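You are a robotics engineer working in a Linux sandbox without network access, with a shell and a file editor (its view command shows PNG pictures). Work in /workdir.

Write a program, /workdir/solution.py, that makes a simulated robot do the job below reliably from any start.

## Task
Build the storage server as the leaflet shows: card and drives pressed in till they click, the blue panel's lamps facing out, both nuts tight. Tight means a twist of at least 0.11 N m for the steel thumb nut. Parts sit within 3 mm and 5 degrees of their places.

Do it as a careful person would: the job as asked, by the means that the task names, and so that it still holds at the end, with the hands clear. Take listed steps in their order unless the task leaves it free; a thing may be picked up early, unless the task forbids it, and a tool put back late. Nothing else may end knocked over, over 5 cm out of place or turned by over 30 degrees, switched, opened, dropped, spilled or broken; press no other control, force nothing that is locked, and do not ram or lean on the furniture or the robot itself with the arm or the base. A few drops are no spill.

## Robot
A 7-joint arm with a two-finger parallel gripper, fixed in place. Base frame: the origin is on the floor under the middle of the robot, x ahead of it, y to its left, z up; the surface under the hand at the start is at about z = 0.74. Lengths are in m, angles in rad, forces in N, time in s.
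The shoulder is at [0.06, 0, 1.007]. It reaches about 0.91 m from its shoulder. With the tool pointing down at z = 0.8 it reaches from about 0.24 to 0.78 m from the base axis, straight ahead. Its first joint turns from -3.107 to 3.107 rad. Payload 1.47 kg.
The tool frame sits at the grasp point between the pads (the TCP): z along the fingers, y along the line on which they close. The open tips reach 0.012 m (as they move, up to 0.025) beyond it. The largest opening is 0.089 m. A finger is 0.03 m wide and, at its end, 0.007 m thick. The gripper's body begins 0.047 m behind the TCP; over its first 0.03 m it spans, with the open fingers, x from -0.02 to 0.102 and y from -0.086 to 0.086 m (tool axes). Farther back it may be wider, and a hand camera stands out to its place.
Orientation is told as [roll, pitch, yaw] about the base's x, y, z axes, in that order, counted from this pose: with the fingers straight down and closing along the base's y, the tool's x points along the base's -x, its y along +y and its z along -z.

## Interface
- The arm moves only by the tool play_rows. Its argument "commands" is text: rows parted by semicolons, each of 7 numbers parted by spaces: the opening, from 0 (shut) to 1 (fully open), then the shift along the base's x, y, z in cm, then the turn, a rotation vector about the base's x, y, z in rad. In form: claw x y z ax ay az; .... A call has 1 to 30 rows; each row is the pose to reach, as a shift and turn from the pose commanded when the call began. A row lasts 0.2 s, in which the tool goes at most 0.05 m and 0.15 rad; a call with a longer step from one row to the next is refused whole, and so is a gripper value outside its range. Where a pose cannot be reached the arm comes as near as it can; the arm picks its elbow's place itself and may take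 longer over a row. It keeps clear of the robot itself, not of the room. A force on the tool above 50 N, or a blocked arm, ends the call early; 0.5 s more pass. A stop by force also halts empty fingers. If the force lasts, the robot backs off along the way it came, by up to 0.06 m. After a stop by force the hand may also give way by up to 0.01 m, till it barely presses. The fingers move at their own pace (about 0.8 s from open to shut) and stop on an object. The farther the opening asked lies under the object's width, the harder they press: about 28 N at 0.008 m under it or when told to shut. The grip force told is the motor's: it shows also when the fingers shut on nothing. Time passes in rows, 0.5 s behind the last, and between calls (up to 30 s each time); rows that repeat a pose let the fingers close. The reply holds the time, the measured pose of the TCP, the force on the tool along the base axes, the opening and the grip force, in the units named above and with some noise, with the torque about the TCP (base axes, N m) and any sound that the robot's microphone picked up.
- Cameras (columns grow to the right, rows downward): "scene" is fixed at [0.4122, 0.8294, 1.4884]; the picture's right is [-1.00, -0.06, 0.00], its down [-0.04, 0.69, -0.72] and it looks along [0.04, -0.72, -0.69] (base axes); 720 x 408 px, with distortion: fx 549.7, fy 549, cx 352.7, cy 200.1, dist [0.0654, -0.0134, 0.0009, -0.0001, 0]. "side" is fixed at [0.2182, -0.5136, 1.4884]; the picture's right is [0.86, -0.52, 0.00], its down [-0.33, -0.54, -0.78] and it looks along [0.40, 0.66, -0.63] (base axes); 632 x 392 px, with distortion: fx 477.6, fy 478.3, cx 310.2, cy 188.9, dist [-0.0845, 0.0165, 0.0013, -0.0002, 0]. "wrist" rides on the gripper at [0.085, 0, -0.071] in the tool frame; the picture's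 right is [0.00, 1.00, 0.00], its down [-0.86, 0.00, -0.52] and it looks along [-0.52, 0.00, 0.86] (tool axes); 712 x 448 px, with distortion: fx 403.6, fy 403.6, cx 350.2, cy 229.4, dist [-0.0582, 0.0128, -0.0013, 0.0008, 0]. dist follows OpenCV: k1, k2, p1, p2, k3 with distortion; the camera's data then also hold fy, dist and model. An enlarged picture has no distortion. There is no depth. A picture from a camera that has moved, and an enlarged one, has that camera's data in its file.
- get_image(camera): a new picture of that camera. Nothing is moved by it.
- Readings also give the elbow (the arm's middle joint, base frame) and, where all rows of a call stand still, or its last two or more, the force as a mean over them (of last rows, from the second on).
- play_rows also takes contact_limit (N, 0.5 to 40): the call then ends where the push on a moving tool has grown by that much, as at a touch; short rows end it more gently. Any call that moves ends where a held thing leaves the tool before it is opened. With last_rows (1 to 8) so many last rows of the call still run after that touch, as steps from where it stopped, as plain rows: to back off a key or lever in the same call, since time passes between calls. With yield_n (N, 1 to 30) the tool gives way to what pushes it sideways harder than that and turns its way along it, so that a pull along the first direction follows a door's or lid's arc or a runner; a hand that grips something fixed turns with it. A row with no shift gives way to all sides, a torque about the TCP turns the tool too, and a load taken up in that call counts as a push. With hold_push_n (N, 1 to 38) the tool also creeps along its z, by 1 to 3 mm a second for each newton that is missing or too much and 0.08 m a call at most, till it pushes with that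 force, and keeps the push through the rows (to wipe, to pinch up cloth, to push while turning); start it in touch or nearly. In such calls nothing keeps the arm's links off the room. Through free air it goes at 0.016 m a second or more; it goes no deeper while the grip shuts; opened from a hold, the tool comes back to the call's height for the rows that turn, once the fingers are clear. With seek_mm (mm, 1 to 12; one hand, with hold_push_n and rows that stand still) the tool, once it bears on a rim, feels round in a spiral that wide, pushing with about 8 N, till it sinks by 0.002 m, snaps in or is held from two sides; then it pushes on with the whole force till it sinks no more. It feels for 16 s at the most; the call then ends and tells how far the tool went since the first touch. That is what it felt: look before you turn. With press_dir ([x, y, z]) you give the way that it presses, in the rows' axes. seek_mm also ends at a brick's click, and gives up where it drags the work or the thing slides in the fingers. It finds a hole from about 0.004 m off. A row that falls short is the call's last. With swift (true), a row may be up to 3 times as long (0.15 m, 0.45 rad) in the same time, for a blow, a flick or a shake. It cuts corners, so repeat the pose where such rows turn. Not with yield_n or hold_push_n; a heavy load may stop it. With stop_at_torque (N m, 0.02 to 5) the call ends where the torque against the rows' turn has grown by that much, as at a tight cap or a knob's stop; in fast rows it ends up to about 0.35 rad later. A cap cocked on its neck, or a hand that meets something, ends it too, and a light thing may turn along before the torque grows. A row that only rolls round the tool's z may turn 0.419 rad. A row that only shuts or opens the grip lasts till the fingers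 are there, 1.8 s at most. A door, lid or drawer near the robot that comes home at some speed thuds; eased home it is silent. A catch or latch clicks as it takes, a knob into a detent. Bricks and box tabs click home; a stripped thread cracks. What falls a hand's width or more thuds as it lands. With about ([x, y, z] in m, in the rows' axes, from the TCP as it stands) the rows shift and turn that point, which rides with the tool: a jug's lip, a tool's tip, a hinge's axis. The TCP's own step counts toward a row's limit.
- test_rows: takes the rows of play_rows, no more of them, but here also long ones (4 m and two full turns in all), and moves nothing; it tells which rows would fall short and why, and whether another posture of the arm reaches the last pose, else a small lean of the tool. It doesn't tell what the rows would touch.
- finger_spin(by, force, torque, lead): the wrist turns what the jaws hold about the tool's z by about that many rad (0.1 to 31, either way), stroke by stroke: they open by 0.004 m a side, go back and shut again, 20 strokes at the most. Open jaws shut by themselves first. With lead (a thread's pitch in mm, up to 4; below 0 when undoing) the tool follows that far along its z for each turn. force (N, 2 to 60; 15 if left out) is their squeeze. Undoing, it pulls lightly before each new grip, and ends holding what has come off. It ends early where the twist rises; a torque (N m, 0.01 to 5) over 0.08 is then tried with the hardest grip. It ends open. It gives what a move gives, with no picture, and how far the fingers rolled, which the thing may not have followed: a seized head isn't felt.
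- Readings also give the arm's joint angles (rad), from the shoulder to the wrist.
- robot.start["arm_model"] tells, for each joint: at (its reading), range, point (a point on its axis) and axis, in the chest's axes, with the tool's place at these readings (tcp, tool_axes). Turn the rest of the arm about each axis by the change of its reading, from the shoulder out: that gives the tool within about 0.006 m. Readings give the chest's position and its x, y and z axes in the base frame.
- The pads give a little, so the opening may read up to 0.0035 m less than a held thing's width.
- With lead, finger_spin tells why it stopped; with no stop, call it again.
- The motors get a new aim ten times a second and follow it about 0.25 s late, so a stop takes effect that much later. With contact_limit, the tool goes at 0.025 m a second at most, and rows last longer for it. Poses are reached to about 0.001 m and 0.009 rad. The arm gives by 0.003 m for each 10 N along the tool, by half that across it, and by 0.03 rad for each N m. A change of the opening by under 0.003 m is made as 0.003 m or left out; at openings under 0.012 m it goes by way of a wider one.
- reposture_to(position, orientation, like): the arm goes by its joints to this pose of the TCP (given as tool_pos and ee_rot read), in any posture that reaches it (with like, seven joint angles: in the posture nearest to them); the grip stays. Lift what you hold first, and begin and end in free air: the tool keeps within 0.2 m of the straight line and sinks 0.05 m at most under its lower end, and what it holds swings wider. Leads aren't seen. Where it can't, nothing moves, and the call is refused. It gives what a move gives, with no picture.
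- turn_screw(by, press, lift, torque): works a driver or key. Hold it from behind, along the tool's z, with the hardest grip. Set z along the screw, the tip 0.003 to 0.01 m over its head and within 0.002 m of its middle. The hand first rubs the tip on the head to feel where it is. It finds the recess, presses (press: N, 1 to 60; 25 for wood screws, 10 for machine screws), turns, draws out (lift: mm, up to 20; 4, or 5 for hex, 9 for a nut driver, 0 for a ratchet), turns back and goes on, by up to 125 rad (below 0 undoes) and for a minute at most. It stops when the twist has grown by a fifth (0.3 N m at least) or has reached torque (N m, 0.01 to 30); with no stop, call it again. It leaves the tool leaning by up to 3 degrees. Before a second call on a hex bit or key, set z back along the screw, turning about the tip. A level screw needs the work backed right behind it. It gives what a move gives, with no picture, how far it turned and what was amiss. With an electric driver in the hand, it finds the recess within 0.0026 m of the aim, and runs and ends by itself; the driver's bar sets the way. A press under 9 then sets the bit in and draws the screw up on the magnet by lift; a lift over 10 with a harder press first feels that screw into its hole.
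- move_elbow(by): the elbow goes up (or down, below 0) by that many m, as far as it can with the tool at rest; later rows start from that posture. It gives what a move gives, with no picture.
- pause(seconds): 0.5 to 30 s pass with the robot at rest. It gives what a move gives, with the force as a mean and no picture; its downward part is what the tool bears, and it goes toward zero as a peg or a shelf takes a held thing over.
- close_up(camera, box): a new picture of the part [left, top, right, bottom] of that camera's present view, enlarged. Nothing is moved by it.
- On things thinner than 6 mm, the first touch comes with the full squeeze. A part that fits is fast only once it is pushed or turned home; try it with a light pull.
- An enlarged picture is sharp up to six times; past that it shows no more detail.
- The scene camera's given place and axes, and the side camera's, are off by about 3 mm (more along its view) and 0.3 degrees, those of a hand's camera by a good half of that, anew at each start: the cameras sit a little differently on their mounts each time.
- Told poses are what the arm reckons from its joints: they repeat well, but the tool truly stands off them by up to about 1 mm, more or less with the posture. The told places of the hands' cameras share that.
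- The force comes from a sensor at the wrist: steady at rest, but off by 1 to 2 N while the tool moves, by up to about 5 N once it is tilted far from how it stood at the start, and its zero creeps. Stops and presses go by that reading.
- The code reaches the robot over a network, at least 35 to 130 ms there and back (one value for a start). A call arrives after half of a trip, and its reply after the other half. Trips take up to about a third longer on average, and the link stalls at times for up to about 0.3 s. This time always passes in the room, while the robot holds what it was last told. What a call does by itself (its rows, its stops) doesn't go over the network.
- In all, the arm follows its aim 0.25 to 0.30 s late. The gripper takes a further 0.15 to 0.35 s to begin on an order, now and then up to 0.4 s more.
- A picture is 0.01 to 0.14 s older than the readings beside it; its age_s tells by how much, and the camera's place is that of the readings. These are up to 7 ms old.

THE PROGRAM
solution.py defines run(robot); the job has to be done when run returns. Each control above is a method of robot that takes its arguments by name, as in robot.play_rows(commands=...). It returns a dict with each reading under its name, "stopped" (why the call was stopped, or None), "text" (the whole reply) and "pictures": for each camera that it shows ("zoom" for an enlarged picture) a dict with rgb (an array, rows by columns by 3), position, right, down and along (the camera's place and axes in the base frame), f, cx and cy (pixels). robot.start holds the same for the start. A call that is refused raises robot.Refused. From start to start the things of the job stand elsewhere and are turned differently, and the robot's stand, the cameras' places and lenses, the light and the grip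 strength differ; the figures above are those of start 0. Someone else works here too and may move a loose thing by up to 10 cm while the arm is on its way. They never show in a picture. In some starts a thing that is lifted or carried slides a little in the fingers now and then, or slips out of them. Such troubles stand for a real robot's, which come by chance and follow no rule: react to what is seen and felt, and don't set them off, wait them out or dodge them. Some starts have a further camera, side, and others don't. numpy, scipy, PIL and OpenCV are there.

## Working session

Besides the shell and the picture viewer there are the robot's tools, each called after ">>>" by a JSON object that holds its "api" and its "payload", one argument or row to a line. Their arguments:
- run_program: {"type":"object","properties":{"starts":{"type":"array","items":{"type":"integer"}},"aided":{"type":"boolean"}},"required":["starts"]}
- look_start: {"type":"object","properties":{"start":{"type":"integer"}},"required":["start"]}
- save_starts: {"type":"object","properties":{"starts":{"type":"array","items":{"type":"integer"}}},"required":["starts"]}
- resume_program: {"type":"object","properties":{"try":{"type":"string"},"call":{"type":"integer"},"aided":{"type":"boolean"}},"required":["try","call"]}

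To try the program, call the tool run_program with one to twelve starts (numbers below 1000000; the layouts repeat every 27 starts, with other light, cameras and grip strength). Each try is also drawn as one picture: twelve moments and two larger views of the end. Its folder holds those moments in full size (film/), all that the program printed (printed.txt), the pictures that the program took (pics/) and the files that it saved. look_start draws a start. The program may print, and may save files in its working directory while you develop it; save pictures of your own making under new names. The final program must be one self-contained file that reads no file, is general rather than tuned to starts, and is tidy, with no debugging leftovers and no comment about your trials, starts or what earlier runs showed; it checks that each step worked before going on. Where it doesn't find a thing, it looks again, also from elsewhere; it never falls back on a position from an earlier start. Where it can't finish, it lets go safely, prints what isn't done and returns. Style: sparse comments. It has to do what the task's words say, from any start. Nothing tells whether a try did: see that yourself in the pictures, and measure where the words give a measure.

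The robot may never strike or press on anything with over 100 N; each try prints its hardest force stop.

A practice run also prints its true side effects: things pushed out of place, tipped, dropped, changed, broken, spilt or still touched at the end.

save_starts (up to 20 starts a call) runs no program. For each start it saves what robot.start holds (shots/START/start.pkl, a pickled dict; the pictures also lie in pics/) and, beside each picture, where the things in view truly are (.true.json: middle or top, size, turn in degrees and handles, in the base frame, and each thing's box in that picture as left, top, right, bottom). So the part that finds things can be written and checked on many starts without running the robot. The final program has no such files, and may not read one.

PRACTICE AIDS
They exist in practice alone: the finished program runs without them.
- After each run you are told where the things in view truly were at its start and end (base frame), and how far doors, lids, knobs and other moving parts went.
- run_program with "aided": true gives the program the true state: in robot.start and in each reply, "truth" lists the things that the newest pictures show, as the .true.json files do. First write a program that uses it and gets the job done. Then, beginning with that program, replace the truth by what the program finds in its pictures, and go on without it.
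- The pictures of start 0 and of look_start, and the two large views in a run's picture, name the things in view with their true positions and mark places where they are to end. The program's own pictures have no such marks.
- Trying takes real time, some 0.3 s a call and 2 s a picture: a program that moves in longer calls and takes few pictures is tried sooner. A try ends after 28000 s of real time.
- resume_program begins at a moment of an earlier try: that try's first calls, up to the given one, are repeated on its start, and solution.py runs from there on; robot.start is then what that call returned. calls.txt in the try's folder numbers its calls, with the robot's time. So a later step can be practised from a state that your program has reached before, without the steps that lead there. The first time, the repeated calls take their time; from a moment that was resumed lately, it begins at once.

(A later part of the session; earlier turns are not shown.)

```bash
cd /workdir/s; cat c_shapes.py d_vision.py
```

```text
# ---------------------------------------------------------------- shapes of the things

def as_boxes(blocks):
    return np.array([np.sort(np.reshape(b[:6], (3, 2)), 1).T for b in blocks], float)


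def corners(box, margin=0.0):
    return np.array(list(itertools.product(*zip(box[0] - margin, box[1] + margin))))


class Shape:
    """Blocks (x0, x1, y0, y1, z0, z1, with a chamfer's width and height) and drawn outlines."""

    def __init__(self, blocks, outlines=(), step=3.0, edged=True):
        self.boxes = as_boxes(blocks)
        self.size = np.abs(self.boxes).max((0, 1))
        edges = [edge for loop in outlines for edge in zip(loop, np.roll(loop, -1, 0) if len(loop) > 2 else loop[1:])]
        for block, ((x0, y0, z0), (x1, y1, z1)) in zip(blocks if edged else (), self.boxes):
            levels = [(0, z0), (0, z1 - block[7]), (block[6], z1)] if len(block) > 6 else [(0, z0), (0, z1)]
            rings = [np.array([(x0 + i, y0 + i, z), (x1 - i, y0 + i, z), (x1 - i, y1 - i, z), (x0 + i, y1 - i, z)])
                     for i, z in levels]
            edges += [(a, b) for ring in rings for a, b in zip(ring, np.roll(ring, -1, 0))]
            edges += list(zip(*rings[:2]))
        points, along = [], []
        for a, b in edges:
            n = max(1, round(norm(b - a) / step))
            points += [a + (b - a) * (k + 0.5) / n for k in range(n)]
            along += [(b - a) / norm(b - a)] * n
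        self.points, self.along = np.array(points), np.array(along)
        self.cores = self.boxes + np.array([[0.06, 0.06, 0.06], [-0.06, -0.06, -0.06]])
        self.cores[:, 1, 2] -= [block[7] if len(block) > 6 else 0 for block in blocks]

    def hides(self, points, eye):
        way = eye - points
        way[np.abs(way) < 1e-9] = 1e-9
        hidden = np.zeros(len(points), bool)
        for low, high in self.cores:
            a, b = (low - points) / way, (high - points) / way
            hidden |= np.maximum(np.minimum(a, b).max(1), 0) < np.minimum(np.maximum(a, b).min(1), 1)
        return hidden


def circle(x, y, z, r, n=16):
    a = np.arange(n) * 2 * np.pi / n
    return np.c_[x + r * np.cos(a), y + r * np.sin(a), np.full(n, z)]


def oblong(x, y0, y1, z):
    return np.array([(-x, y0, z), (x, y0, z), (x, y1, z), (-x, y1, z)], float)


def slab(length, thickness, top, bottom=0):
    return -length / 2, length / 2, -thickness / 2, thickness / 2, bottom, top


BAYS = (-36, -12, 12, 36)
STUDS = ((-60, -78), (60, 78))
POST_TOP, STUD_TOP, FLOOR = 124.3, 135, 12
STOCK = {'drive rack': [('fan', -47, 88, 0), ('screen', 47, 88, 0), ('card', 0, -102, 0)]
         + [('drive', x, -12, np.pi / 2) for x in (66, 22, -22, -66)],
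         'panel rack': [(kind, 0, 37 * i - 55.5, 0) for i, kind in enumerate(('front panel', 'vented panel', 'side panel', 'side panel'))]}


def guides(x, y, yaw, half, gap, lip, *rest):
    """The two channels that take a part's ends."""
    for s in (-1, 1):
        walls = [(s * half, s * (half + 3), -gap - 3, gap + 3)]
        for a, b, c, d in walls + [(s * (half - lip), s * (half + 1.8), t * gap, t * (gap + 3)) for t in (-1, 1)]:
            yield (x + c, x + d, y + a, y + b, *rest) if yaw else (x + a, x + b, y + c, y + d, *rest)


def rack_shape(kind, length, width, top):
    blocks = [slab(length, width, 7.5)]
    for part, x, y, yaw in STOCK[kind]:
        half, gap, _ = SHAPES[part].size
        blocks += [(x - 24, x + 24, y - 3.7, y + 3.7, 7.5, 14.5)] if part == 'card' else guides(x, y, yaw, half + 0.5, gap + 0.3, 8, 7.5, top)
    return Shape(blocks, step=4)


def frame_shape():
    blocks = [(*slab(134, 170, FLOOR), 0.6, 0.6), (-23.15, 23.15, -64.25, -55.95, FLOOR, 22.4)]
    for sx, sy in itertools.product((-1, 1), repeat=2):
        x, y, rest = 60 * sx, 78 * sy, (FLOOR, POST_TOP, 0.95, 2.1)
        blocks.append((x - 5, x + 5, y - 5, y + 5, *rest))
        for s in (-1, 1):
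            blocks.append((x + 1.92 * s, x + 5 * s, y - 4 * sy, y - 10.5 * sy, *rest))
            blocks.append((x - 4 * sx, x - 10.5 * sx, y + 1.92 * s, y + 5 * s, *rest))
    for x in BAYS:
        blocks += [(x - 4.75, x + 4.75, -41.45, 29.45, FLOOR, 15.75), (x - 1.3, x + 1.3, -34, 2, 15.75, 20.7)]
        blocks += guides(x, -6, np.pi / 2, 35.45, 5.1, 5, FLOOR, 52.4, 0.95, 2.1)
    for y, gap, top in ((47.1, 7.9, 42.4), (66.1, 1.87, 57.5)):
        blocks += guides(0, y, 0, 40.5, gap, 5, FLOOR, top, 0.95, 2.1)
    blocks += [(x - 2.3, x + 2.3, y - 2.3, y + 2.3, POST_TOP, STUD_TOP) for x, y in STUDS]
    return Shape(blocks, [oblong(21.15, -61.85, -58.35, 22.4), oblong(53.1, -66.8, 43.2, FLOOR + 0.1)])


def nut_shape():
    shape = Shape([slab(12, 12, 13.5)], [circle(0, 0, 14, 2.8, 12), circle(0, 0, 14, 8.3, 28), circle(0, 0, 0, 8.8, 28)], edged=False)
    shape.boxes, shape.size = np.array([[(-9, -9, 0), (9, 9, 14)]], float), np.array([9, 9, 14.0])
    return shape


SHAPES = {
    'frame': frame_shape(),
    'fan': Shape([slab(80, 15, 80)]),
    'screen': Shape([slab(80, 3, 96)]),
    'card': Shape([slab(84, 1.6, 58, 8.5)]),
    'drive': Shape([(*slab(70, 9.5, 100), 0.3, 0.3)]),
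    'front panel': Shape([slab(109, 3, 111)]),
    'vented panel': Shape([slab(109, 3, 111)]),
    'side panel': Shape([slab(145, 3, 111)]),
    'comb': Shape([slab(100, 22, 15, 9.5)] + [(a, b, -11, 11, 0, 9.5) for a, b in
                                              ((-50, -41.5), (-30.5, -17.5), (-6.5, 6.5), (17.5, 30.5), (41.5, 50))]),
    'lid': Shape([slab(170, 134, 3), slab(89.2, 13.6, 27.5, 20), (-44.6, -32.6, -6.8, 6.8, 3, 20), (32.6, 44.6, -6.8, 6.8, 3, 20)],
                 [circle(y, -x, 3, 3.3, 8) for x, y in STUDS]),
    'nut': nut_shape(),
    'bench': Shape([slab(3000, 3000, 0, -100)], step=3000),
}
SHAPES.update({rack[0]: rack_shape(*rack) for rack in (('drive rack', 189, 254, 22.7), ('panel rack', 169, 145, 26.5))})


def on_face(loop):
    """An outline drawn in the level plane, stood up on a slab's face."""
    return loop[:, [0, 2, 1]]


def blade(number):
    """The front edge of one of the fan's blades."""
    r = np.array([17, 23.5, 30, 36.5, 30, 23.5])
    angle = rad(360 * number / 7 + 0.62 * r - 8.5)
    return np.c_[r * np.cos(angle), 0 * r - 7.5, 40 + r * np.sin(angle)]


def tapered_comb():
    teeth = np.reshape([-50] + [x + side for x in BAYS for side in (-5.3, 5.3)] + [50], (5, 2))
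    face = np.array([p for a, b in teeth for p in ((a, 11, 9.3), (a, 11, 4.3), (a + 2, 9, 0), (b - 2, 9, 0), (b, 11, 4.3), (b, 11, 9.3))])
    face[[0, -1], 2] = 15
    faces = [face, face * (1, -1, 1)]
    blocks = [block for a, b in teeth for block in ((a, b, -11, 11, 4.3, 9.3), (a + 2, b - 2, -9, 9, 0, 4.3))]
    return Shape(blocks + [slab(100, 22, 15, 9.3)], faces + list(np.stack(faces, 1)), edged=False)


class RoundNut(Shape):
    """The nut as it looks from any side: its rims, and its flanks where the view grazes them."""

    def __init__(self):
        rims = [circle(0, 0, z, r, round(3.4 * r) + 3) for z, r in ((14, 2.8), (14, 8.4), (4, 8.6), (0, 6.3), (0, 2.8))]
        flanks = np.concatenate([circle(0, 0, z, r, 24) for z, r in ((1, 6.3), (3, 6.3), (5, 8.9), (7, 8.9), (9, 8.9), (11, 8.9), (13, 8.9))])
        self.points = np.concatenate(rims + [flanks])
        self.along = np.concatenate([unit(np.cross(UP, rim)) for rim in rims] + [0 * flanks + UP])
        self.boxes, self.size = as_boxes([slab(12.6, 12.6, 14)]), SHAPES['nut'].size

    def hides(self, points, eye):
        way = unit(eye - points)
        ray = points[:, None] + way[:, None] * np.arange(0.5, 24)[:, None]
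        r, z = norm(ray[..., :2], axis=2), ray[..., 2]
        flank = ~np.isin(points[:, 2].round(1), (0, 4, 14))
        grazed = np.abs((unit(points[:, :2]) * unit(way[:, :2])).sum(1)) < 0.13
        return ((r < np.where(z > 4, 8.3, 6)) & (np.abs(z - 7) < 6.9)).any(1) | flank & ~grazed


# with the details that tell which way round a fallen part lies
MARKED = {
    'fan': Shape([slab(80, 15, 80)], [blade(k) for k in range(7)] + [
        on_face(circle(0, 40, y, r, 2 * round(r))) for y, r in ((-7.5, 13.3), (-7.5, 16), (7.5, 16), (-7.5, 38), (7.5, 38))]),
    'screen': Shape([slab(80, 3, 96)], [on_face(oblong(35, 5, 78, y)) for y in (-1.5, 1.5)]),
    'card': Shape([slab(84, 1.6, 58, 8.5), slab(40, 1.3, 57.8), (-4, 20, -7.2, -0.8, 17, 41)]),
    'drive': Shape([slab(70, 9.5, 100)], [on_face(oblong(29, *z, -4.75)) for z in ((22.5, 75), (75, 93))]),
    'comb': tapered_comb(),
    'nut': RoundNut(),
}


class Thing:
    """A thing on the bench, or one that stands in a holder: local is its pose in there."""

    def __init__(self, kind, local, holder=None):
        self.kind, self.parts, self.holder, self.fallen = kind, [], None, False
        self.attach(holder, local)

    @property
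    def shape(self):
        return MARKED[self.kind] if self.fallen and self.kind in MARKED else SHAPES[self.kind]

    @property
    def middle(self):
        return apply(self.T, (0, 0, self.shape.size[2] / 2))

    def attach(self, holder, local):
        if self.holder:
            self.holder.parts.remove(self)
        self.holder, self.local = holder, local
        if holder:
            holder.parts.append(self)

    @property
    def T(self):
        return self.holder.T @ self.local if self.holder else self.local

    @T.setter
    def T(self, T):
        self.local = inv(self.holder.T) @ T if self.holder else T

    def family(self):
        return [self] + self.parts


def make(kind, T):
    thing = Thing(kind, T)
    for part, x, y, yaw in STOCK.get(kind, ()):
        Thing(part, pose(x, y, 8, yaw), thing)
    return thing


# ---------------------------------------------------------------- pictures

CAMERA = np.array([[0, -0.856, -0.517, 85], [1, 0, 0, 0], [0, -0.517, 0.856, -70.5], [0, 0, 0, 1]])


def fingertip(opening):
    """How far the fingers reach past the TCP."""
    return np.sqrt(55 ** 2 - (opening / 2 - 9) ** 2) - 29.3


def hand_boxes(opening, top=-200):
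    """Five boxes for the hand's body and camera, then those for the fingers."""
    w, tip = opening / 2, fingertip(opening)
    blocks = [(-28, 28, -52, 52, top, -46), (-38, 38, -52, 52, top, -85), (-57, 0, -17, 17, top, -82),
              (74, 110, -14, 14, top, -66), (0, 80, -6, 6, top, -88), (-15, 15, -w - 18, w + 18, top, tip - 40)]
    blocks += [(-7, 7, -w - out, w + out, top, tip - back) for out, back in ((30, 47), (42, 56), (53, 62))]
    for s in (-1, 1):
        blocks += [(-15, 15, s * w, s * (w + 7), top, tip), (-8, 8, s * w, s * (w + 14), top, tip - 9)]
    return as_boxes(blocks)


def twist(v):
    return pose(*v[:3]) @ turn(v[3:])


class View:
    """An undistorted picture from the hand camera."""

    def __init__(self, picture, opening):
        f, fy = picture['f'], picture.get('fy', picture['f'])
        self.f, self.centre = f, np.array([picture['cx'], picture['cy']])
        lens = [np.array([[f, 0, self.centre[0]], [0, g, self.centre[1]], [0, 0, 1]]) for g in (fy, f)]
        self.rgb = cv2.undistort(picture['rgb'], lens[0], np.array(picture.get('dist', np.zeros(5)), float), None, lens[1])
        self.tone = cv2.GaussianBlur(np.sqrt(self.rgb.astype(np.float32) + 4) * 16, (0, 0), 0.6)
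        u, _, v = np.linalg.svd(np.c_[picture['right'], picture['down'], picture['along']])
        self.told = pose(*1000 * np.array(picture['position']))
        self.told[:3, :3] = u @ v
        self.T = self.told
        self.clear = np.zeros(self.rgb.shape[:2], np.uint8)
        self.clear[4:-4, 4:-4] = 1
        for box in hand_boxes(opening, -62)[5:]:
            self.blank(self.clear, self.told @ inv(CAMERA), box, 3)
        self.colours = self.grain = None

    def blank(self, mask, T, box, margin):
        outline = np.clip(self.project(apply(T, corners(box, margin))), -9999, 9999)
        cv2.fillConvexPoly(mask, cv2.convexHull(outline.astype(np.int32)), 0)

    def pixel(self, points):
        return self.centre + self.f * points[..., :2] / np.maximum(points[..., 2:], 1e-3)

    def project(self, points):
        return self.pixel(apply(inv(self.T), points))

    def shows(self, uv, mask=None):
        uv = np.round(np.clip(uv, 0, np.array(self.clear.shape[::-1]) - 1)).astype(int)
        return (self.clear if mask is None else mask)[uv[..., 1], uv[..., 0]] > 0

    def sample(self, image, uv):
        uv = uv.astype(np.float32)
        return cv2.remap(image, uv[..., 0], uv[..., 1], cv2.INTER_LINEAR, borderMode=cv2.BORDER_REPLICATE)

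    def grain_along(self, lines, unseen):
        """For rows of points: how far the picture's edges run along the row, from -1 to 1."""
        if self.grain is None:
            gx, gy = (cv2.Sobel(self.tone, -1, *d) / 8 for d in ((1, 0), (0, 1)))
            tensor = np.dstack([(gx * gx - gy * gy).mean(2), (2 * gx * gy).mean(2)])
            self.grain = tensor / (norm(tensor, axis=2, keepdims=True) + 5)
        uv = self.project(lines)
        x, y = unit(uv[:, -1] - uv[:, 0]).T
        return np.where(self.shows(uv), (self.sample(self.grain, uv) * np.c_[y * y - x * x, -2 * x * y][:, None]).sum(2), unseen)

    def colour(self):
        """Per pixel: redness, blueness and lightness as logarithms, the bench's grey being zero."""
        if self.colours is None:
            r, g, b = np.log(cv2.GaussianBlur(self.rgb.astype(np.float32), (0, 0), 0.8) + 8).transpose(2, 0, 1)
            c = np.dstack([r - g, b - g, (r + g + b) / 3])
            some = c[::4, ::4][self.clear[::4, ::4] > 0]
            grey = np.median(some, 0)
            for width in (3, 2, 1.5, 1, 1, 1):
                grey = some[(np.abs(some - grey) < width * np.array([0.04, 0.04, 0.25])).all(1)].mean(0)
            self.colours = c - grey
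        return self.colours


def edge_points(view, things, others):
    """Points on the edges of the things that the view shows, and the edges' normals in the picture."""
    points = np.concatenate([apply(t.T, t.shape.points) for t in things])
    along = np.concatenate([t.shape.along @ t.T[:3, :3].T for t in things])
    uv = view.project(points)
    tangent = view.project(points + along) - uv
    length = norm(tangent, axis=1)
    keep = np.flatnonzero(view.shows(uv) & (length * norm(points - view.T[:3, 3], axis=1) > 0.25 * view.f))
    for t in list(things) + list(others):
        local = inv(t.T)
        keep = keep[~t.shape.hides(apply(local, points[keep]), apply(local, view.T[:3, 3]))]
    return points[keep], tangent[keep][:, ::-1] * (1, -1) / length[keep, None]


def contrast(view, uv, normal, span):
    """The contrast across each edge point, for offsets of up to span pixels."""
    offsets = np.arange(-span - 1, span + 1.01, 0.5)
    line = uv[:, None] + normal[:, None] * offsets[:, None]
    tangent = normal[:, None, ::-1] * (1, -1)
    tone = sum(view.sample(view.tone, line + k * tangent) for k in (-2, -1, 0, 1, 2)) / 5
    return offsets[1:-1], norm(tone[:, 2:] - tone[:, :-2], axis=2) / np.sqrt(3)


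def nearest_edges(view, uv, normal, span):
    offsets, g = contrast(view, uv, normal, span)
    inner = g[:, 1:-1]
    merit = ((inner >= g[:, :-2]) & (inner > g[:, 2:]) & (inner > 1.2)) * inner / (inner + 4)
    k = (merit * np.exp(-0.5 * (offsets[1:-1] / (0.6 * span)) ** 2)).argmax(1)
    row = np.arange(len(uv))
    a, b, c = g[row, k], g[row, k + 1], g[row, k + 2]
    offset = offsets[k + 1] + np.clip(0.25 * (a - c) / np.minimum(a - 2 * b + c, -1e-6), -0.25, 0.25)
    return offset, merit[row, k]


def slopes(camera, f, T, points, normal):
    """Pixels along the normals per twist of the thing at T (six columns) and of the camera (six more)."""
    p = apply(inv(camera), points)
    g = f / p[:, 2:] * np.c_[normal, -(normal * p[:, :2]).sum(1) / p[:, 2]]
    local = g @ camera[:3, :3].T @ T[:3, :3]
    return np.c_[local, np.cross(apply(inv(T), points), local), -g, -np.cross(p, g)]


def robust_step(J, offset, weight, spread, moved=0.0):
    """Least squares that discounts stray edges; spread is how far each unknown may be from its first guess."""
    step, stiffness = np.zeros(J.shape[1]), 3 / np.square(spread)
    for _ in range(8):
        error = offset - J @ step
        w = weight / (1 + (error / max(0.4, np.median(np.abs(error[weight > 0])))) ** 2)
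        step = np.linalg.solve(J.T @ (J * w[:, None]) + np.diag(stiffness), J.T @ (w * offset) - stiffness * moved)
    return step


ON_BENCH = (20, 20, 0.01, 1e-5, 1e-5, 0.2)


def fit(view, thing, others, shift=8.0, swing=0.07, spread=ON_BENCH, whole=True):
    """Moves the thing's pose onto its edges in the view; returns how well they match, from 0 to 1."""
    things = thing.family() if whole else [thing]
    others = [t for t in others if t not in things]
    points, normal = edge_points(view, things, others)
    if len(points) < 20:
        return 0.0
    if shift:
        some = slice(None, None, 1 + len(points) // 500)
        J = slopes(view.T, view.f, thing.T, points[some], normal[some])[:, [0, 1, 5]]
        pitch = 1.0 / np.percentile(np.abs(J), 80, axis=0)
        axes = [np.linspace(-s, s, 2 * min(int(np.ceil(s / p)), 12) + 1) for s, p in zip((shift, shift, swing), pitch)]
        trials = np.stack(np.meshgrid(*axes), -1).reshape(-1, 3).astype(np.float32)
        span = int(min(60, np.ceil((np.abs(J) @ (shift, shift, swing)).max()) + 2))
        _, g = contrast(view, view.project(points[some]), normal[some], span)
        g = cv2.GaussianBlur(g / (g + 5), (0, 1), 1.2)
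        g -= 0.7 * cv2.blur(g, (13, 1))
        column = np.clip(2 * (J.astype(np.float32) @ trials.T + span + 0.75), 0, g.shape[1] - 1).astype(np.int16)
        across = J[:, :2] / np.maximum(norm(J[:, :2], axis=1, keepdims=True), 1e-6)
        rarity = (1 + ((across @ across.T) ** 8).sum(1)) ** -0.6
        x, y, yaw = trials[(rarity @ np.take_along_axis(g, column, 1)).argmax()]
        thing.T = thing.T @ pose(x, y, 0, yaw)
    moved = np.zeros(6)
    for span in (3, 2.5, 2, 2):
        points, normal = edge_points(view, things, others)
        if len(points) < 20:
            return 0.0
        offset, weight = nearest_edges(view, view.project(points), normal, span)
        if np.count_nonzero(weight) < 10:
            return 0.0
        J = slopes(view.T, view.f, thing.T, points, normal)[:, :6]
        step = robust_step(J, offset, weight, spread, moved)
        thing.T, moved = thing.T @ twist(step), moved + step
    return float(np.mean(weight * np.exp(-0.5 * ((offset - J @ step) / 0.7) ** 2)))


def calibrate(views, frame, others, mount):
    """The hand camera's true place on its mount, from views of the frame that differ by the last joint."""
    T, seen = frame.T, []
    for view in views:
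        view.T, frame.T = view.told @ twist(mount), T
        fit(view, frame, others, spread=(20, 20, 4, 0.006, 0.006, 0.2))
        points, normal = edge_points(view, [frame], [t for t in others if t is not frame])
        uv = view.project(points)
        offset, weight = nearest_edges(view, uv, normal, 2)
        seen.append((view, apply(inv(frame.T), points), uv + normal * offset[:, None], normal, weight))
    spread, moved = (20, 20, 0.01, 0.004, 0.004, 0.2, 3, 3, 30, 0.003, 0.003, 0.003), np.r_[np.zeros(6), mount]
    for _ in range(3):
        rows = []
        for view, local, uv, normal, weight in seen:
            view.T, points = view.told @ twist(moved[6:]), apply(T, local)
            offset = ((uv - view.project(points)) * normal).sum(1)
            rows.append(np.c_[slopes(view.T, view.f, T, points, normal), offset, weight / 10])
        rows = np.concatenate(rows)
        step = robust_step(rows[:, :12], rows[:, 12], rows[:, 13], spread, moved)
        T, moved = T @ twist(step[:6]), moved + step
    frame.T = T
    DEBUG('calibrate', np.round(moved * ([1] * 3 + [1e3] * 3 + [1] * 3 + [1e3] * 3), 1), np.median(np.abs(rows[:, 12])).round(2))
    return moved[6:]
```

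```bash
cd /workdir/s; cat e_search.py e2_fallen.py
```

```text
# ---------------------------------------------------------------- finding things

def like(colour, red, blue, width):
    return np.exp(-((colour[..., 0] - red) / width[0]) ** 2 - ((colour[..., 1] - blue) / width[1]) ** 2)


def ramp(value, low, high):
    return np.clip((value - low) / (high - low), 0, 1)


def pink(c):
    return like(c, 0.29, 0.11, (0.15, 0.1))


def slate(c):
    return like(c, -0.03, 0.085, (0.07, 0.06)) * ramp(c[..., 2], -0.05, -0.2)


def dark(c):
    return np.maximum(slate(c), np.maximum(ramp(c[..., 2], -0.45, -0.7) * (c[..., 0] < 0.12), c[..., 0] < -0.15))


def red(c):
    return ramp(c[..., 0], 0.5, 0.8) * (c[..., 1] > -0.25)


def bare(c):
    return (np.abs(c[..., 0]) < 0.08) & (np.abs(c[..., 1] + 0.015) < 0.065) & (np.abs(c[..., 2] + 0.1) < 0.42)


PAINT = {'drive rack': (pink, 8), 'panel rack': (pink, 8), 'frame': (dark, 12), 'lid': (slate, 3), 'comb': (red, 15)}


def grid(centre, half, cell):
    steps = np.arange(-half, half + 0.1, cell)
    return np.dstack(np.meshgrid(centre[0] + steps, centre[1] + steps))


def from_above(view, xy, z, mask=None):
    """The view's colours on a level grid, and where it shows that grid."""
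    uv = view.project(np.dstack([xy, np.full(xy.shape[:2], z)]))
    return view.sample(view.colour(), uv), view.shows(uv, mask)


def local_mean(image, mask):
    return cv2.filter2D(np.ascontiguousarray(image, np.float32), -1, (mask / mask.sum()).astype(np.float32))


def best_view(views, thing):
    points = np.concatenate([apply(t.T, t.shape.points[::5]) for t in thing.family()])
    return max(views, key=lambda v: v.shows(v.project(points)).mean() - norm(v.T[:2, 3] - thing.T[:2, 3]) / 2000)


def oblong_candidates(kind, views, centre, half, bench, count=4):
    """Poses at which an oblong of the kind's size and colour stands out."""
    (test, height), size, cell = PAINT[kind], SHAPES[kind].size, 3.0
    xy = grid(centre, half, cell)
    layers = [from_above(view, xy, bench + height) for view in views]
    marks = [test(c) * seen for c, seen in layers]
    paint = np.max(marks, 0) if test is pink else sum(marks) / np.maximum(sum(seen for _, seen in layers), 1)
    paint = paint.astype(np.float32)
    best, yaws = np.full(paint.shape, -1.0), np.zeros(paint.shape)
    reach = int(norm(size[:2] + 14) / cell) + 1
    around = grid((0, 0), reach * cell, cell)
    for yaw in rad(np.arange(0, 180, 4)):
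        depth = (size[:2] - np.abs(around @ pose(yaw=yaw)[:2, :2])).min(2)
        inside = ramp(depth, -1.5, 1.5) * np.where(depth < 14, 1, 0.3)
        outside = ramp(depth, 1.5, -1.5) * (depth > -12)
        kernel = (inside / inside.sum() - outside / outside.sum()).astype(np.float32)
        score = cv2.filter2D(paint, -1, kernel, borderType=cv2.BORDER_CONSTANT)
        yaws[score > best], best = yaw, np.maximum(best, score)
    for _ in range(count):
        i = np.unravel_index(best.argmax(), best.shape)
        if best[i] < 0.15:
            break
        yield pose(*xy[i], bench, yaws[i]), best[i]
        best[norm(xy - xy[i], axis=2) < 60] = -1


def find_oblong(thing, views, others, centre, half, bench):
    """Puts the thing where it fits best; returns how sure that is."""
    flips = {'panel rack': (0, 1, 2, 3), 'drive rack': (0, 2), 'frame': (0, 2)}.get(thing.kind, (0,))
    full = {'comb': 0.8, 'lid': 0.6}.get(thing.kind, 0.4)
    found = [(0.0, thing.T)]
    for T, merit in oblong_candidates(thing.kind, views, centre, half, bench):
        if any(t.holder is None and t is not thing and norm(t.T[:2, 3] - T[:2, 3]) < 25 for t in others):
            continue
        for flip in flips:
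            thing.T = T @ pose(yaw=flip * np.pi / 2)
            view = best_view(views, thing)
            match = fit(view, thing, others, 11, 0.09) * min(1, merit / full)
            for part in thing.parts:
                if part.kind == 'front panel':
                    face = apply(part.T, [[(x, 0, z) for x in range(-45, 46, 10) for z in (70, 85, 105)]])
                    match *= 0.6 + 0.4 * min(1, 2 * (view.sample(view.colour(), view.project(face))[..., 1] > 0.2).mean())
            found.append((match, thing.T))
    found.sort(key=lambda entry: -entry[0])
    DEBUG(thing.kind, [round(float(f[0]), 2) for f in found[:4]])
    match, thing.T = found[0]
    return match


def nut_candidates(views, others, centre, half, bench):
    """Places where a dark hole shows in a pale ring on the bare bench, the likeliest first."""
    xy, around = grid(centre, half, 1.25), grid((0, 0), 10, 1.25)
    r, sector = norm(around, axis=2), (np.arctan2(around[..., 1], around[..., 0]) * 3 / np.pi).round() % 6
    found = []
    for view in views:
        colour, seen = from_above(view, xy, bench + 14)
        ring = np.min([local_mean(colour[..., 2], (r > 4.5) & (r < 7) & (sector == k)) for k in range(6)], 0)
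        score = (ring - local_mean(colour[..., 2], r < 1.9)) * (ring > -0.35) * seen
        score *= local_mean(np.abs(colour[..., :2]).max(2), r < 7) < 0.12
        peaks = np.argwhere((score == cv2.dilate(score, np.ones((9, 9)))) & (score > 0.2))
        for i in sorted(map(tuple, peaks), key=lambda i: -score[i])[:12]:
            nut = Thing('nut', pose(*xy[i], bench))
            if any(t.holder is None and (np.abs(apply(inv(t.T), nut.T[:3, 3])[:2]) < t.shape.size[:2] + 5).all() for t in others):
                continue
            near = circle(*xy[i], bench, 22, 24)
            shown = view.shows(view.project(near))
            for t in others:
                shown &= ~t.shape.hides(apply(inv(t.T), near), apply(inv(t.T), view.T[:3, 3]))
            clear = (bare(view.sample(view.colour(), view.project(near)[None])[0]) | ~shown).mean()
            found.append((fit(view, nut, others, 2, 0) * clear * min(1, score[i] / 0.45), nut.T))
    places = []
    for merit, T in sorted(found, key=lambda entry: -entry[0]):
        if merit > 0.3 and all(norm(T[:2, 3] - Q[:2, 3]) > 14 for _, Q in places):
            places.append((merit, T))
    return places


# ---------------------------------------------------------------- finding a part that has fallen

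def straight_edges(view):
    """The picture's straight edges as pairs of rays."""
    r, g, b = view.tone.transpose(2, 0, 1)
    found = [cv2.createLineSegmentDetector(scale=1).detect(np.clip(c, 0, 255).astype(np.uint8))[0] for c in (1.4 * g - 50, r - b + 128)]
    ends = np.concatenate([np.zeros((0, 1, 4))] + [f for f in found if f is not None]).reshape(-1, 2, 2)
    ends = ends[(norm(ends[:, 0] - ends[:, 1], axis=1) > 14) & view.shows(ends).all(1)]
    return np.dstack([(ends - view.centre) / view.f, np.ones((len(ends), 2))]) @ view.T[:3, :3].T


def depth_in(points, things):
    """How near the points are to the things; below 0 inside them."""
    gap = np.full(len(points), 99.0)
    for t in things:
        local = apply(inv(t.T), points)
        near = (np.abs(local) < t.shape.size + 5).all(1)
        d = np.maximum(t.shape.boxes[:, None, 0] - local[near], local[near] - t.shape.boxes[:, None, 1])
        gap[near] = np.minimum(gap[near], d.max(2).min(0))
    return gap


def stray_lines(views, things, centre, half, bench):
    """Straight edges in space that several views agree on and that no known thing accounts for."""
    edges, share, lines = [straight_edges(view) for view in views], np.linspace(0.08, 0.92, 7)[:, None], []
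    for a, b in itertools.permutations(range(len(views)), 2):
        rays, other, base = edges[a], edges[b], views[b].T[:3, 3] - views[a].T[:3, 3]
        planes = unit(np.cross(other[:, 0], other[:, 1]))
        ends = views[a].T[:3, 3] + rays[:, None] * ((planes @ base)[:, None] / np.einsum('iek,jk->ije', rays, planes + 1e-9))[..., None]
        good = ((np.abs(ends[..., 2] - bench - 88) < 91) & (norm(ends[..., :2] - centre[:2], axis=3) < half)).all(2)
        i, j = np.nonzero(good & (np.abs(unit(np.cross(rays[:, 0], rays[:, 1])) @ planes.T) < 0.99))
        points = ends[i, j, None, 0] * (1 - share) + ends[i, j, None, 1] * share
        if not len(points):
            continue
        support = np.array([view.grain_along(points, 0.2).mean(1) for view in views])
        merit = np.sort(np.delete(support, [a, b], 0), 0)[-2:].mean(0) * 0.7 + support.mean(0) * 0.3
        good = (support[b] > 0.45) & (merit > 0.55)
        lines += [(m, (a, k), e) for m, k, e in zip(merit[good], i[good], ends[i, j][good])]
    best = {source: (merit, ends) for merit, source, ends in sorted(lines, key=lambda line: line[0])}
    kept, taken = [], np.full((1, 3), 1e6)
    for merit, (p, q) in sorted(best.values(), key=lambda line: -line[0] ** 3 * norm(line[1][0] - line[1][1])):
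        points = np.linspace(p, q, int(norm(p - q) / 3) + 2)
        fresh = norm(points[:, None] - taken, axis=2).min(1) > 2.5
        if norm(p - q) < 180 and fresh.mean() > 0.4 and (depth_in(points, things) > 2).mean() > 0.5:
            kept.append((p, q))
            taken = np.r_[taken, points[fresh]]
    return np.reshape(kept[:90], (-1, 2, 3))


def box_guesses(lines, size, count):
    """Poses for the middle of a box of that size which lay its edges along the lines, the likeliest first."""
    long, middle, thin = np.argsort(-size)
    points = np.concatenate([np.linspace(p, q, int(norm(p - q) / 6) + 2) for p, q in lines])
    along = np.concatenate([[unit(p - q)] * (int(norm(p - q) / 6) + 2) for p, q in lines])
    guesses = []
    for p, q in lines[:40]:
        u, towards = unit(q - p), lines.mean(1) - p
        across = towards - np.outer(towards @ u, u)
        level = unit(np.cross(u, UP))
        flat = np.abs((unit(lines[:, 1] - lines[:, 0]) * unit(np.cross(u, across))).sum(1)) < 0.12
        ways = np.r_[unit(across[flat & (np.abs(norm(across, axis=1) - 12 - size[long] / 2) < size[long] / 2)]), [level, -level, np.cross(u, level)]]
        for w, (a, b) in itertools.product(ways, ((long, middle), (middle, long)) if size[middle] > 30 else ((long, middle), (long, thin))):
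            if norm(q - p) < size[a] + 8 and norm(w) > 0.5:
                axes = np.zeros((3, 3))
                axes[:, a], axes[:, b] = u, w
                axes[:, 3 - a - b] = np.cross(axes[:, (4 - a - b) % 3], axes[:, (5 - a - b) % 3])
                for start, side in itertools.product((p + u * (size[a] / 2 - 1), q - u * (size[a] / 2 - 1)), (-1, 1)):
                    guesses.append(np.c_[axes, start + w * size[b] / 2 + side * axes[:, 3 - a - b] * size[3 - a - b] / 2])
    guesses, merits = np.array(guesses, np.float32), []
    for some in np.array_split(guesses, 1 + len(guesses) // 500):
        out = np.abs((points - some[:, None, :, 3]) @ some[:, :, :3]) - size / 2
        parallel = np.abs(along @ some[:, :, :3]) > 0.97
        off = np.where(parallel, np.maximum(out, 0), out)
        merits += list(((np.exp(-(off ** 2).sum(2) / 20) + 0.15 * (np.abs(out.max(2)) < 2.5)) * parallel.any(2)).sum(1))
    chosen = []
    for k in np.argsort(merits)[::-1][:600]:
        T = np.r_[guesses[k], [[0, 0, 0, 1]]].astype(float)
        if len(chosen) < count and all(norm((T - Q)[:3, 3]) > 4 or np.abs(np.diag(T.T @ Q)[:3]).min() < 0.997 for Q in chosen):
            chosen.append(T)
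    return chosen


def fit_freely(views, thing, others, spans):
    """Moves the thing any way onto its edges in all the views; returns the evidence for it, and how well they match."""
    for span in spans:
        rows = [np.zeros((0, 8))]
        for view in views:
            points, normal = edge_points(view, [thing], others)
            if len(points):
                offset, weight = nearest_edges(view, view.project(points), normal, span)
                rows.append(np.c_[slopes(view.T, view.f, thing.T, points, normal)[:, :6], offset, weight])
        rows = np.concatenate(rows)
        if np.count_nonzero(rows[:, 7]) < 12 * len(views):
            return -np.inf, 0.0
        step = robust_step(rows[:, :6], rows[:, 6], rows[:, 7], (3, 3, 3, 0.05, 0.05, 0.05))
        thing.T = thing.T @ twist(step)
    match = rows[:, 7] * np.exp(-0.5 * ((rows[:, 6] - rows[:, :6] @ step) / 0.7) ** 2)
    return (match - 0.28).sum(), match.mean()


def foot(point, things, bench):
    """The place on the surface under the point."""
    column = np.array([(*point[:2], z) for z in np.r_[np.arange(point[2], bench, -0.5), bench]])
    return column[np.r_[depth_in(column, things)[:-1] < 0.1, True].argmax()]


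def nut_spots(views, things, centre, half, bench):
    """Places where the views agree on a pale grey spot of a nut's size, the likeliest first."""
    xy, around, peaks = grid(centre, half, 1.5), grid((0, 0), 15, 1.5), []
    r, sector = norm(around, axis=2), (np.arctan2(around[..., 1], around[..., 0]) * 4 / np.pi).round() % 8
    for level in bench + np.array([15, 24, POST_TOP + 16]):
        scores = []
        for view in views:
            colour, seen = from_above(view, xy, level)
            pale = np.exp(3 * (colour[..., 2] - 2 * np.abs(colour[..., :2]).max(2)))
            rim = np.sort([local_mean(pale, (r > 11) & (r < 15) & (sector == k)) for k in range(8)], 0)[-2]
            score = np.log(local_mean(pale, r < 7.5) + 0.03) - np.log(rim + 0.03)
            scores.append(np.where(seen, np.tanh(np.maximum(score, 0)), 0.15))
        score = np.mean(scores, 0).astype(np.float32)
        peaks += [(score[i, j], *xy[i, j], level) for i, j in np.argwhere((score == cv2.dilate(score, np.ones((9, 9)))) & (score > 0.17))]
    known = [t.middle for t in things if t.kind == 'nut']
    spots = []
    for _, x, y, level in sorted(peaks, reverse=True):
        p = foot(np.array([x, y, level - 4]), things, bench)
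        if level - p[2] < 26 and depth_in(p[None] + 8 * UP, things) > 4 and all(norm(p - q) > 13 for q in spots + known):
            spots.append(p)
    return spots


def nut_poses(p):
    """A nut that stands at p, is upside down there, or lies on its side."""
    lying = [pose(*p + 9 * UP, yaw) @ turn([0, np.pi / 2, 0]) @ pose(z=-8) for yaw in rad(np.arange(0, 360, 36))]
    return [pose(*p), pose(*p + 14 * UP) @ DOWN] + lying


def knurl(view, T, others):
    """The evidence of stripes along the flank of a nut at T."""
    ridges = np.stack([circle(0, 0, z, 8.9, 40) for z in (6, 9, 12)], 1)
    facing = (unit(apply(inv(T), view.T[:3, 3]) - ridges[:, 1])[:, :2] * ridges[:, 1, :2]).sum(1) > 4
    for t in others:
        facing &= ~t.shape.hides(apply(inv(t.T) @ T, ridges[:, 1]), apply(inv(t.T), view.T[:3, 3]))
    return (view.grain_along(apply(T, ridges), 0) - 0.2)[facing].sum()


def bulk(kind):
    """The one box that is most like the part."""
    boxes = SHAPES[kind].boxes
    return np.array([boxes.min((0, 1)), boxes.max((0, 1))]) if kind == 'comb' else boxes[0]


def ways_round(kind, T):
    """The poses in which the part takes up about the same room as at T."""
    box = bulk(kind)
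    for Q in map(turn, Rotation.create_group('O').as_rotvec()):
        spare = (np.abs(Q[:3, :3]) @ (box[1] - box[0]) - box[1] + box[0]).round(1) / 2
        if np.abs(spare).max() < 4:
            yield from (T @ pose(*box.mean(0) + shift) @ Q @ pose(*-box.mean(0)) for shift in set(itertools.product(*zip(spare, -spare))))


def ranked(views, thing, others, guesses, spans):
    """The guesses, fitted to the views, with their matches; the best first, and of equals the one turned least."""
    trial, found = Thing(thing.kind, thing.T), []
    trial.fallen = True
    for trial.T in guesses:
        near = [t for t in others if norm(t.T[:2, 3] - trial.T[:2, 3]) < 250]
        evidence, match = fit_freely(views, trial, near, spans)
        angle = norm(rotvec(inv(thing.T) @ trial.T))
        extra = sum(knurl(view, trial.T, near) for view in views) if thing.kind == 'nut' else -10 * np.tanh(angle) - 2 * angle
        found.append((evidence + extra, match, trial.T))
    return [entry[1:] for entry in sorted(found, key=lambda entry: -entry[0])]


def refined(views, thing, others, guesses):
    """The best pose and its match, after fresh starts around the best guesses."""
    size, chance = np.ptp(bulk(thing.kind), axis=0), np.random.default_rng(0)
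    centre, swing = pose(*bulk(thing.kind).mean(0)), 6 / norm(size * (1 - np.eye(3)), axis=1)
    found = ranked(views, thing, others, guesses, (8, 5, 3, 2))
    for count in (4, 2, 1):
        best = [T for _, T in found[:count]]
        shaken = [T @ centre @ twist(chance.normal(0, np.r_[2, 2, 2, swing])) @ inv(centre) for T in best * (16 // count)]
        found = ranked(views, thing, others, best + shaken, (6, 4, 3, 2))
    return found[0]


def fallen_poses(views, thing, others, centre, bench, floorplan):
    """How the thing may lie near the centre, with the matches, the likeliest first."""
    if thing.kind == 'nut':
        spots = [p for p in nut_spots(views, others, centre, 280, bench) if floorplan.was_free(p)][:10]
        found = [ranked(views, thing, others, nut_poses(p), (3, 2, 2))[0] for p in spots]
        return sorted(found, key=lambda entry: -entry[0])
    box, lines = bulk(thing.kind), stray_lines(views, others, centre, 260, bench)
    lines = lines[floorplan.was_free(lines.mean(1))]
    guesses = [T @ pose(*-box.mean(0)) for T in box_guesses(lines, box[1] - box[0], 16)] if len(lines) else []
    guesses = [T for T in guesses if clearance(T, box[None], others + [Thing('bench', pose(z=bench))]) > -6]
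    best = ranked(views, thing, others, guesses + [thing.T], (6, 4, 3, 2))[:4]
    return ranked(views, thing, others, [Q for _, T in best for Q in ways_round(thing.kind, T)], (5, 3, 2))
```

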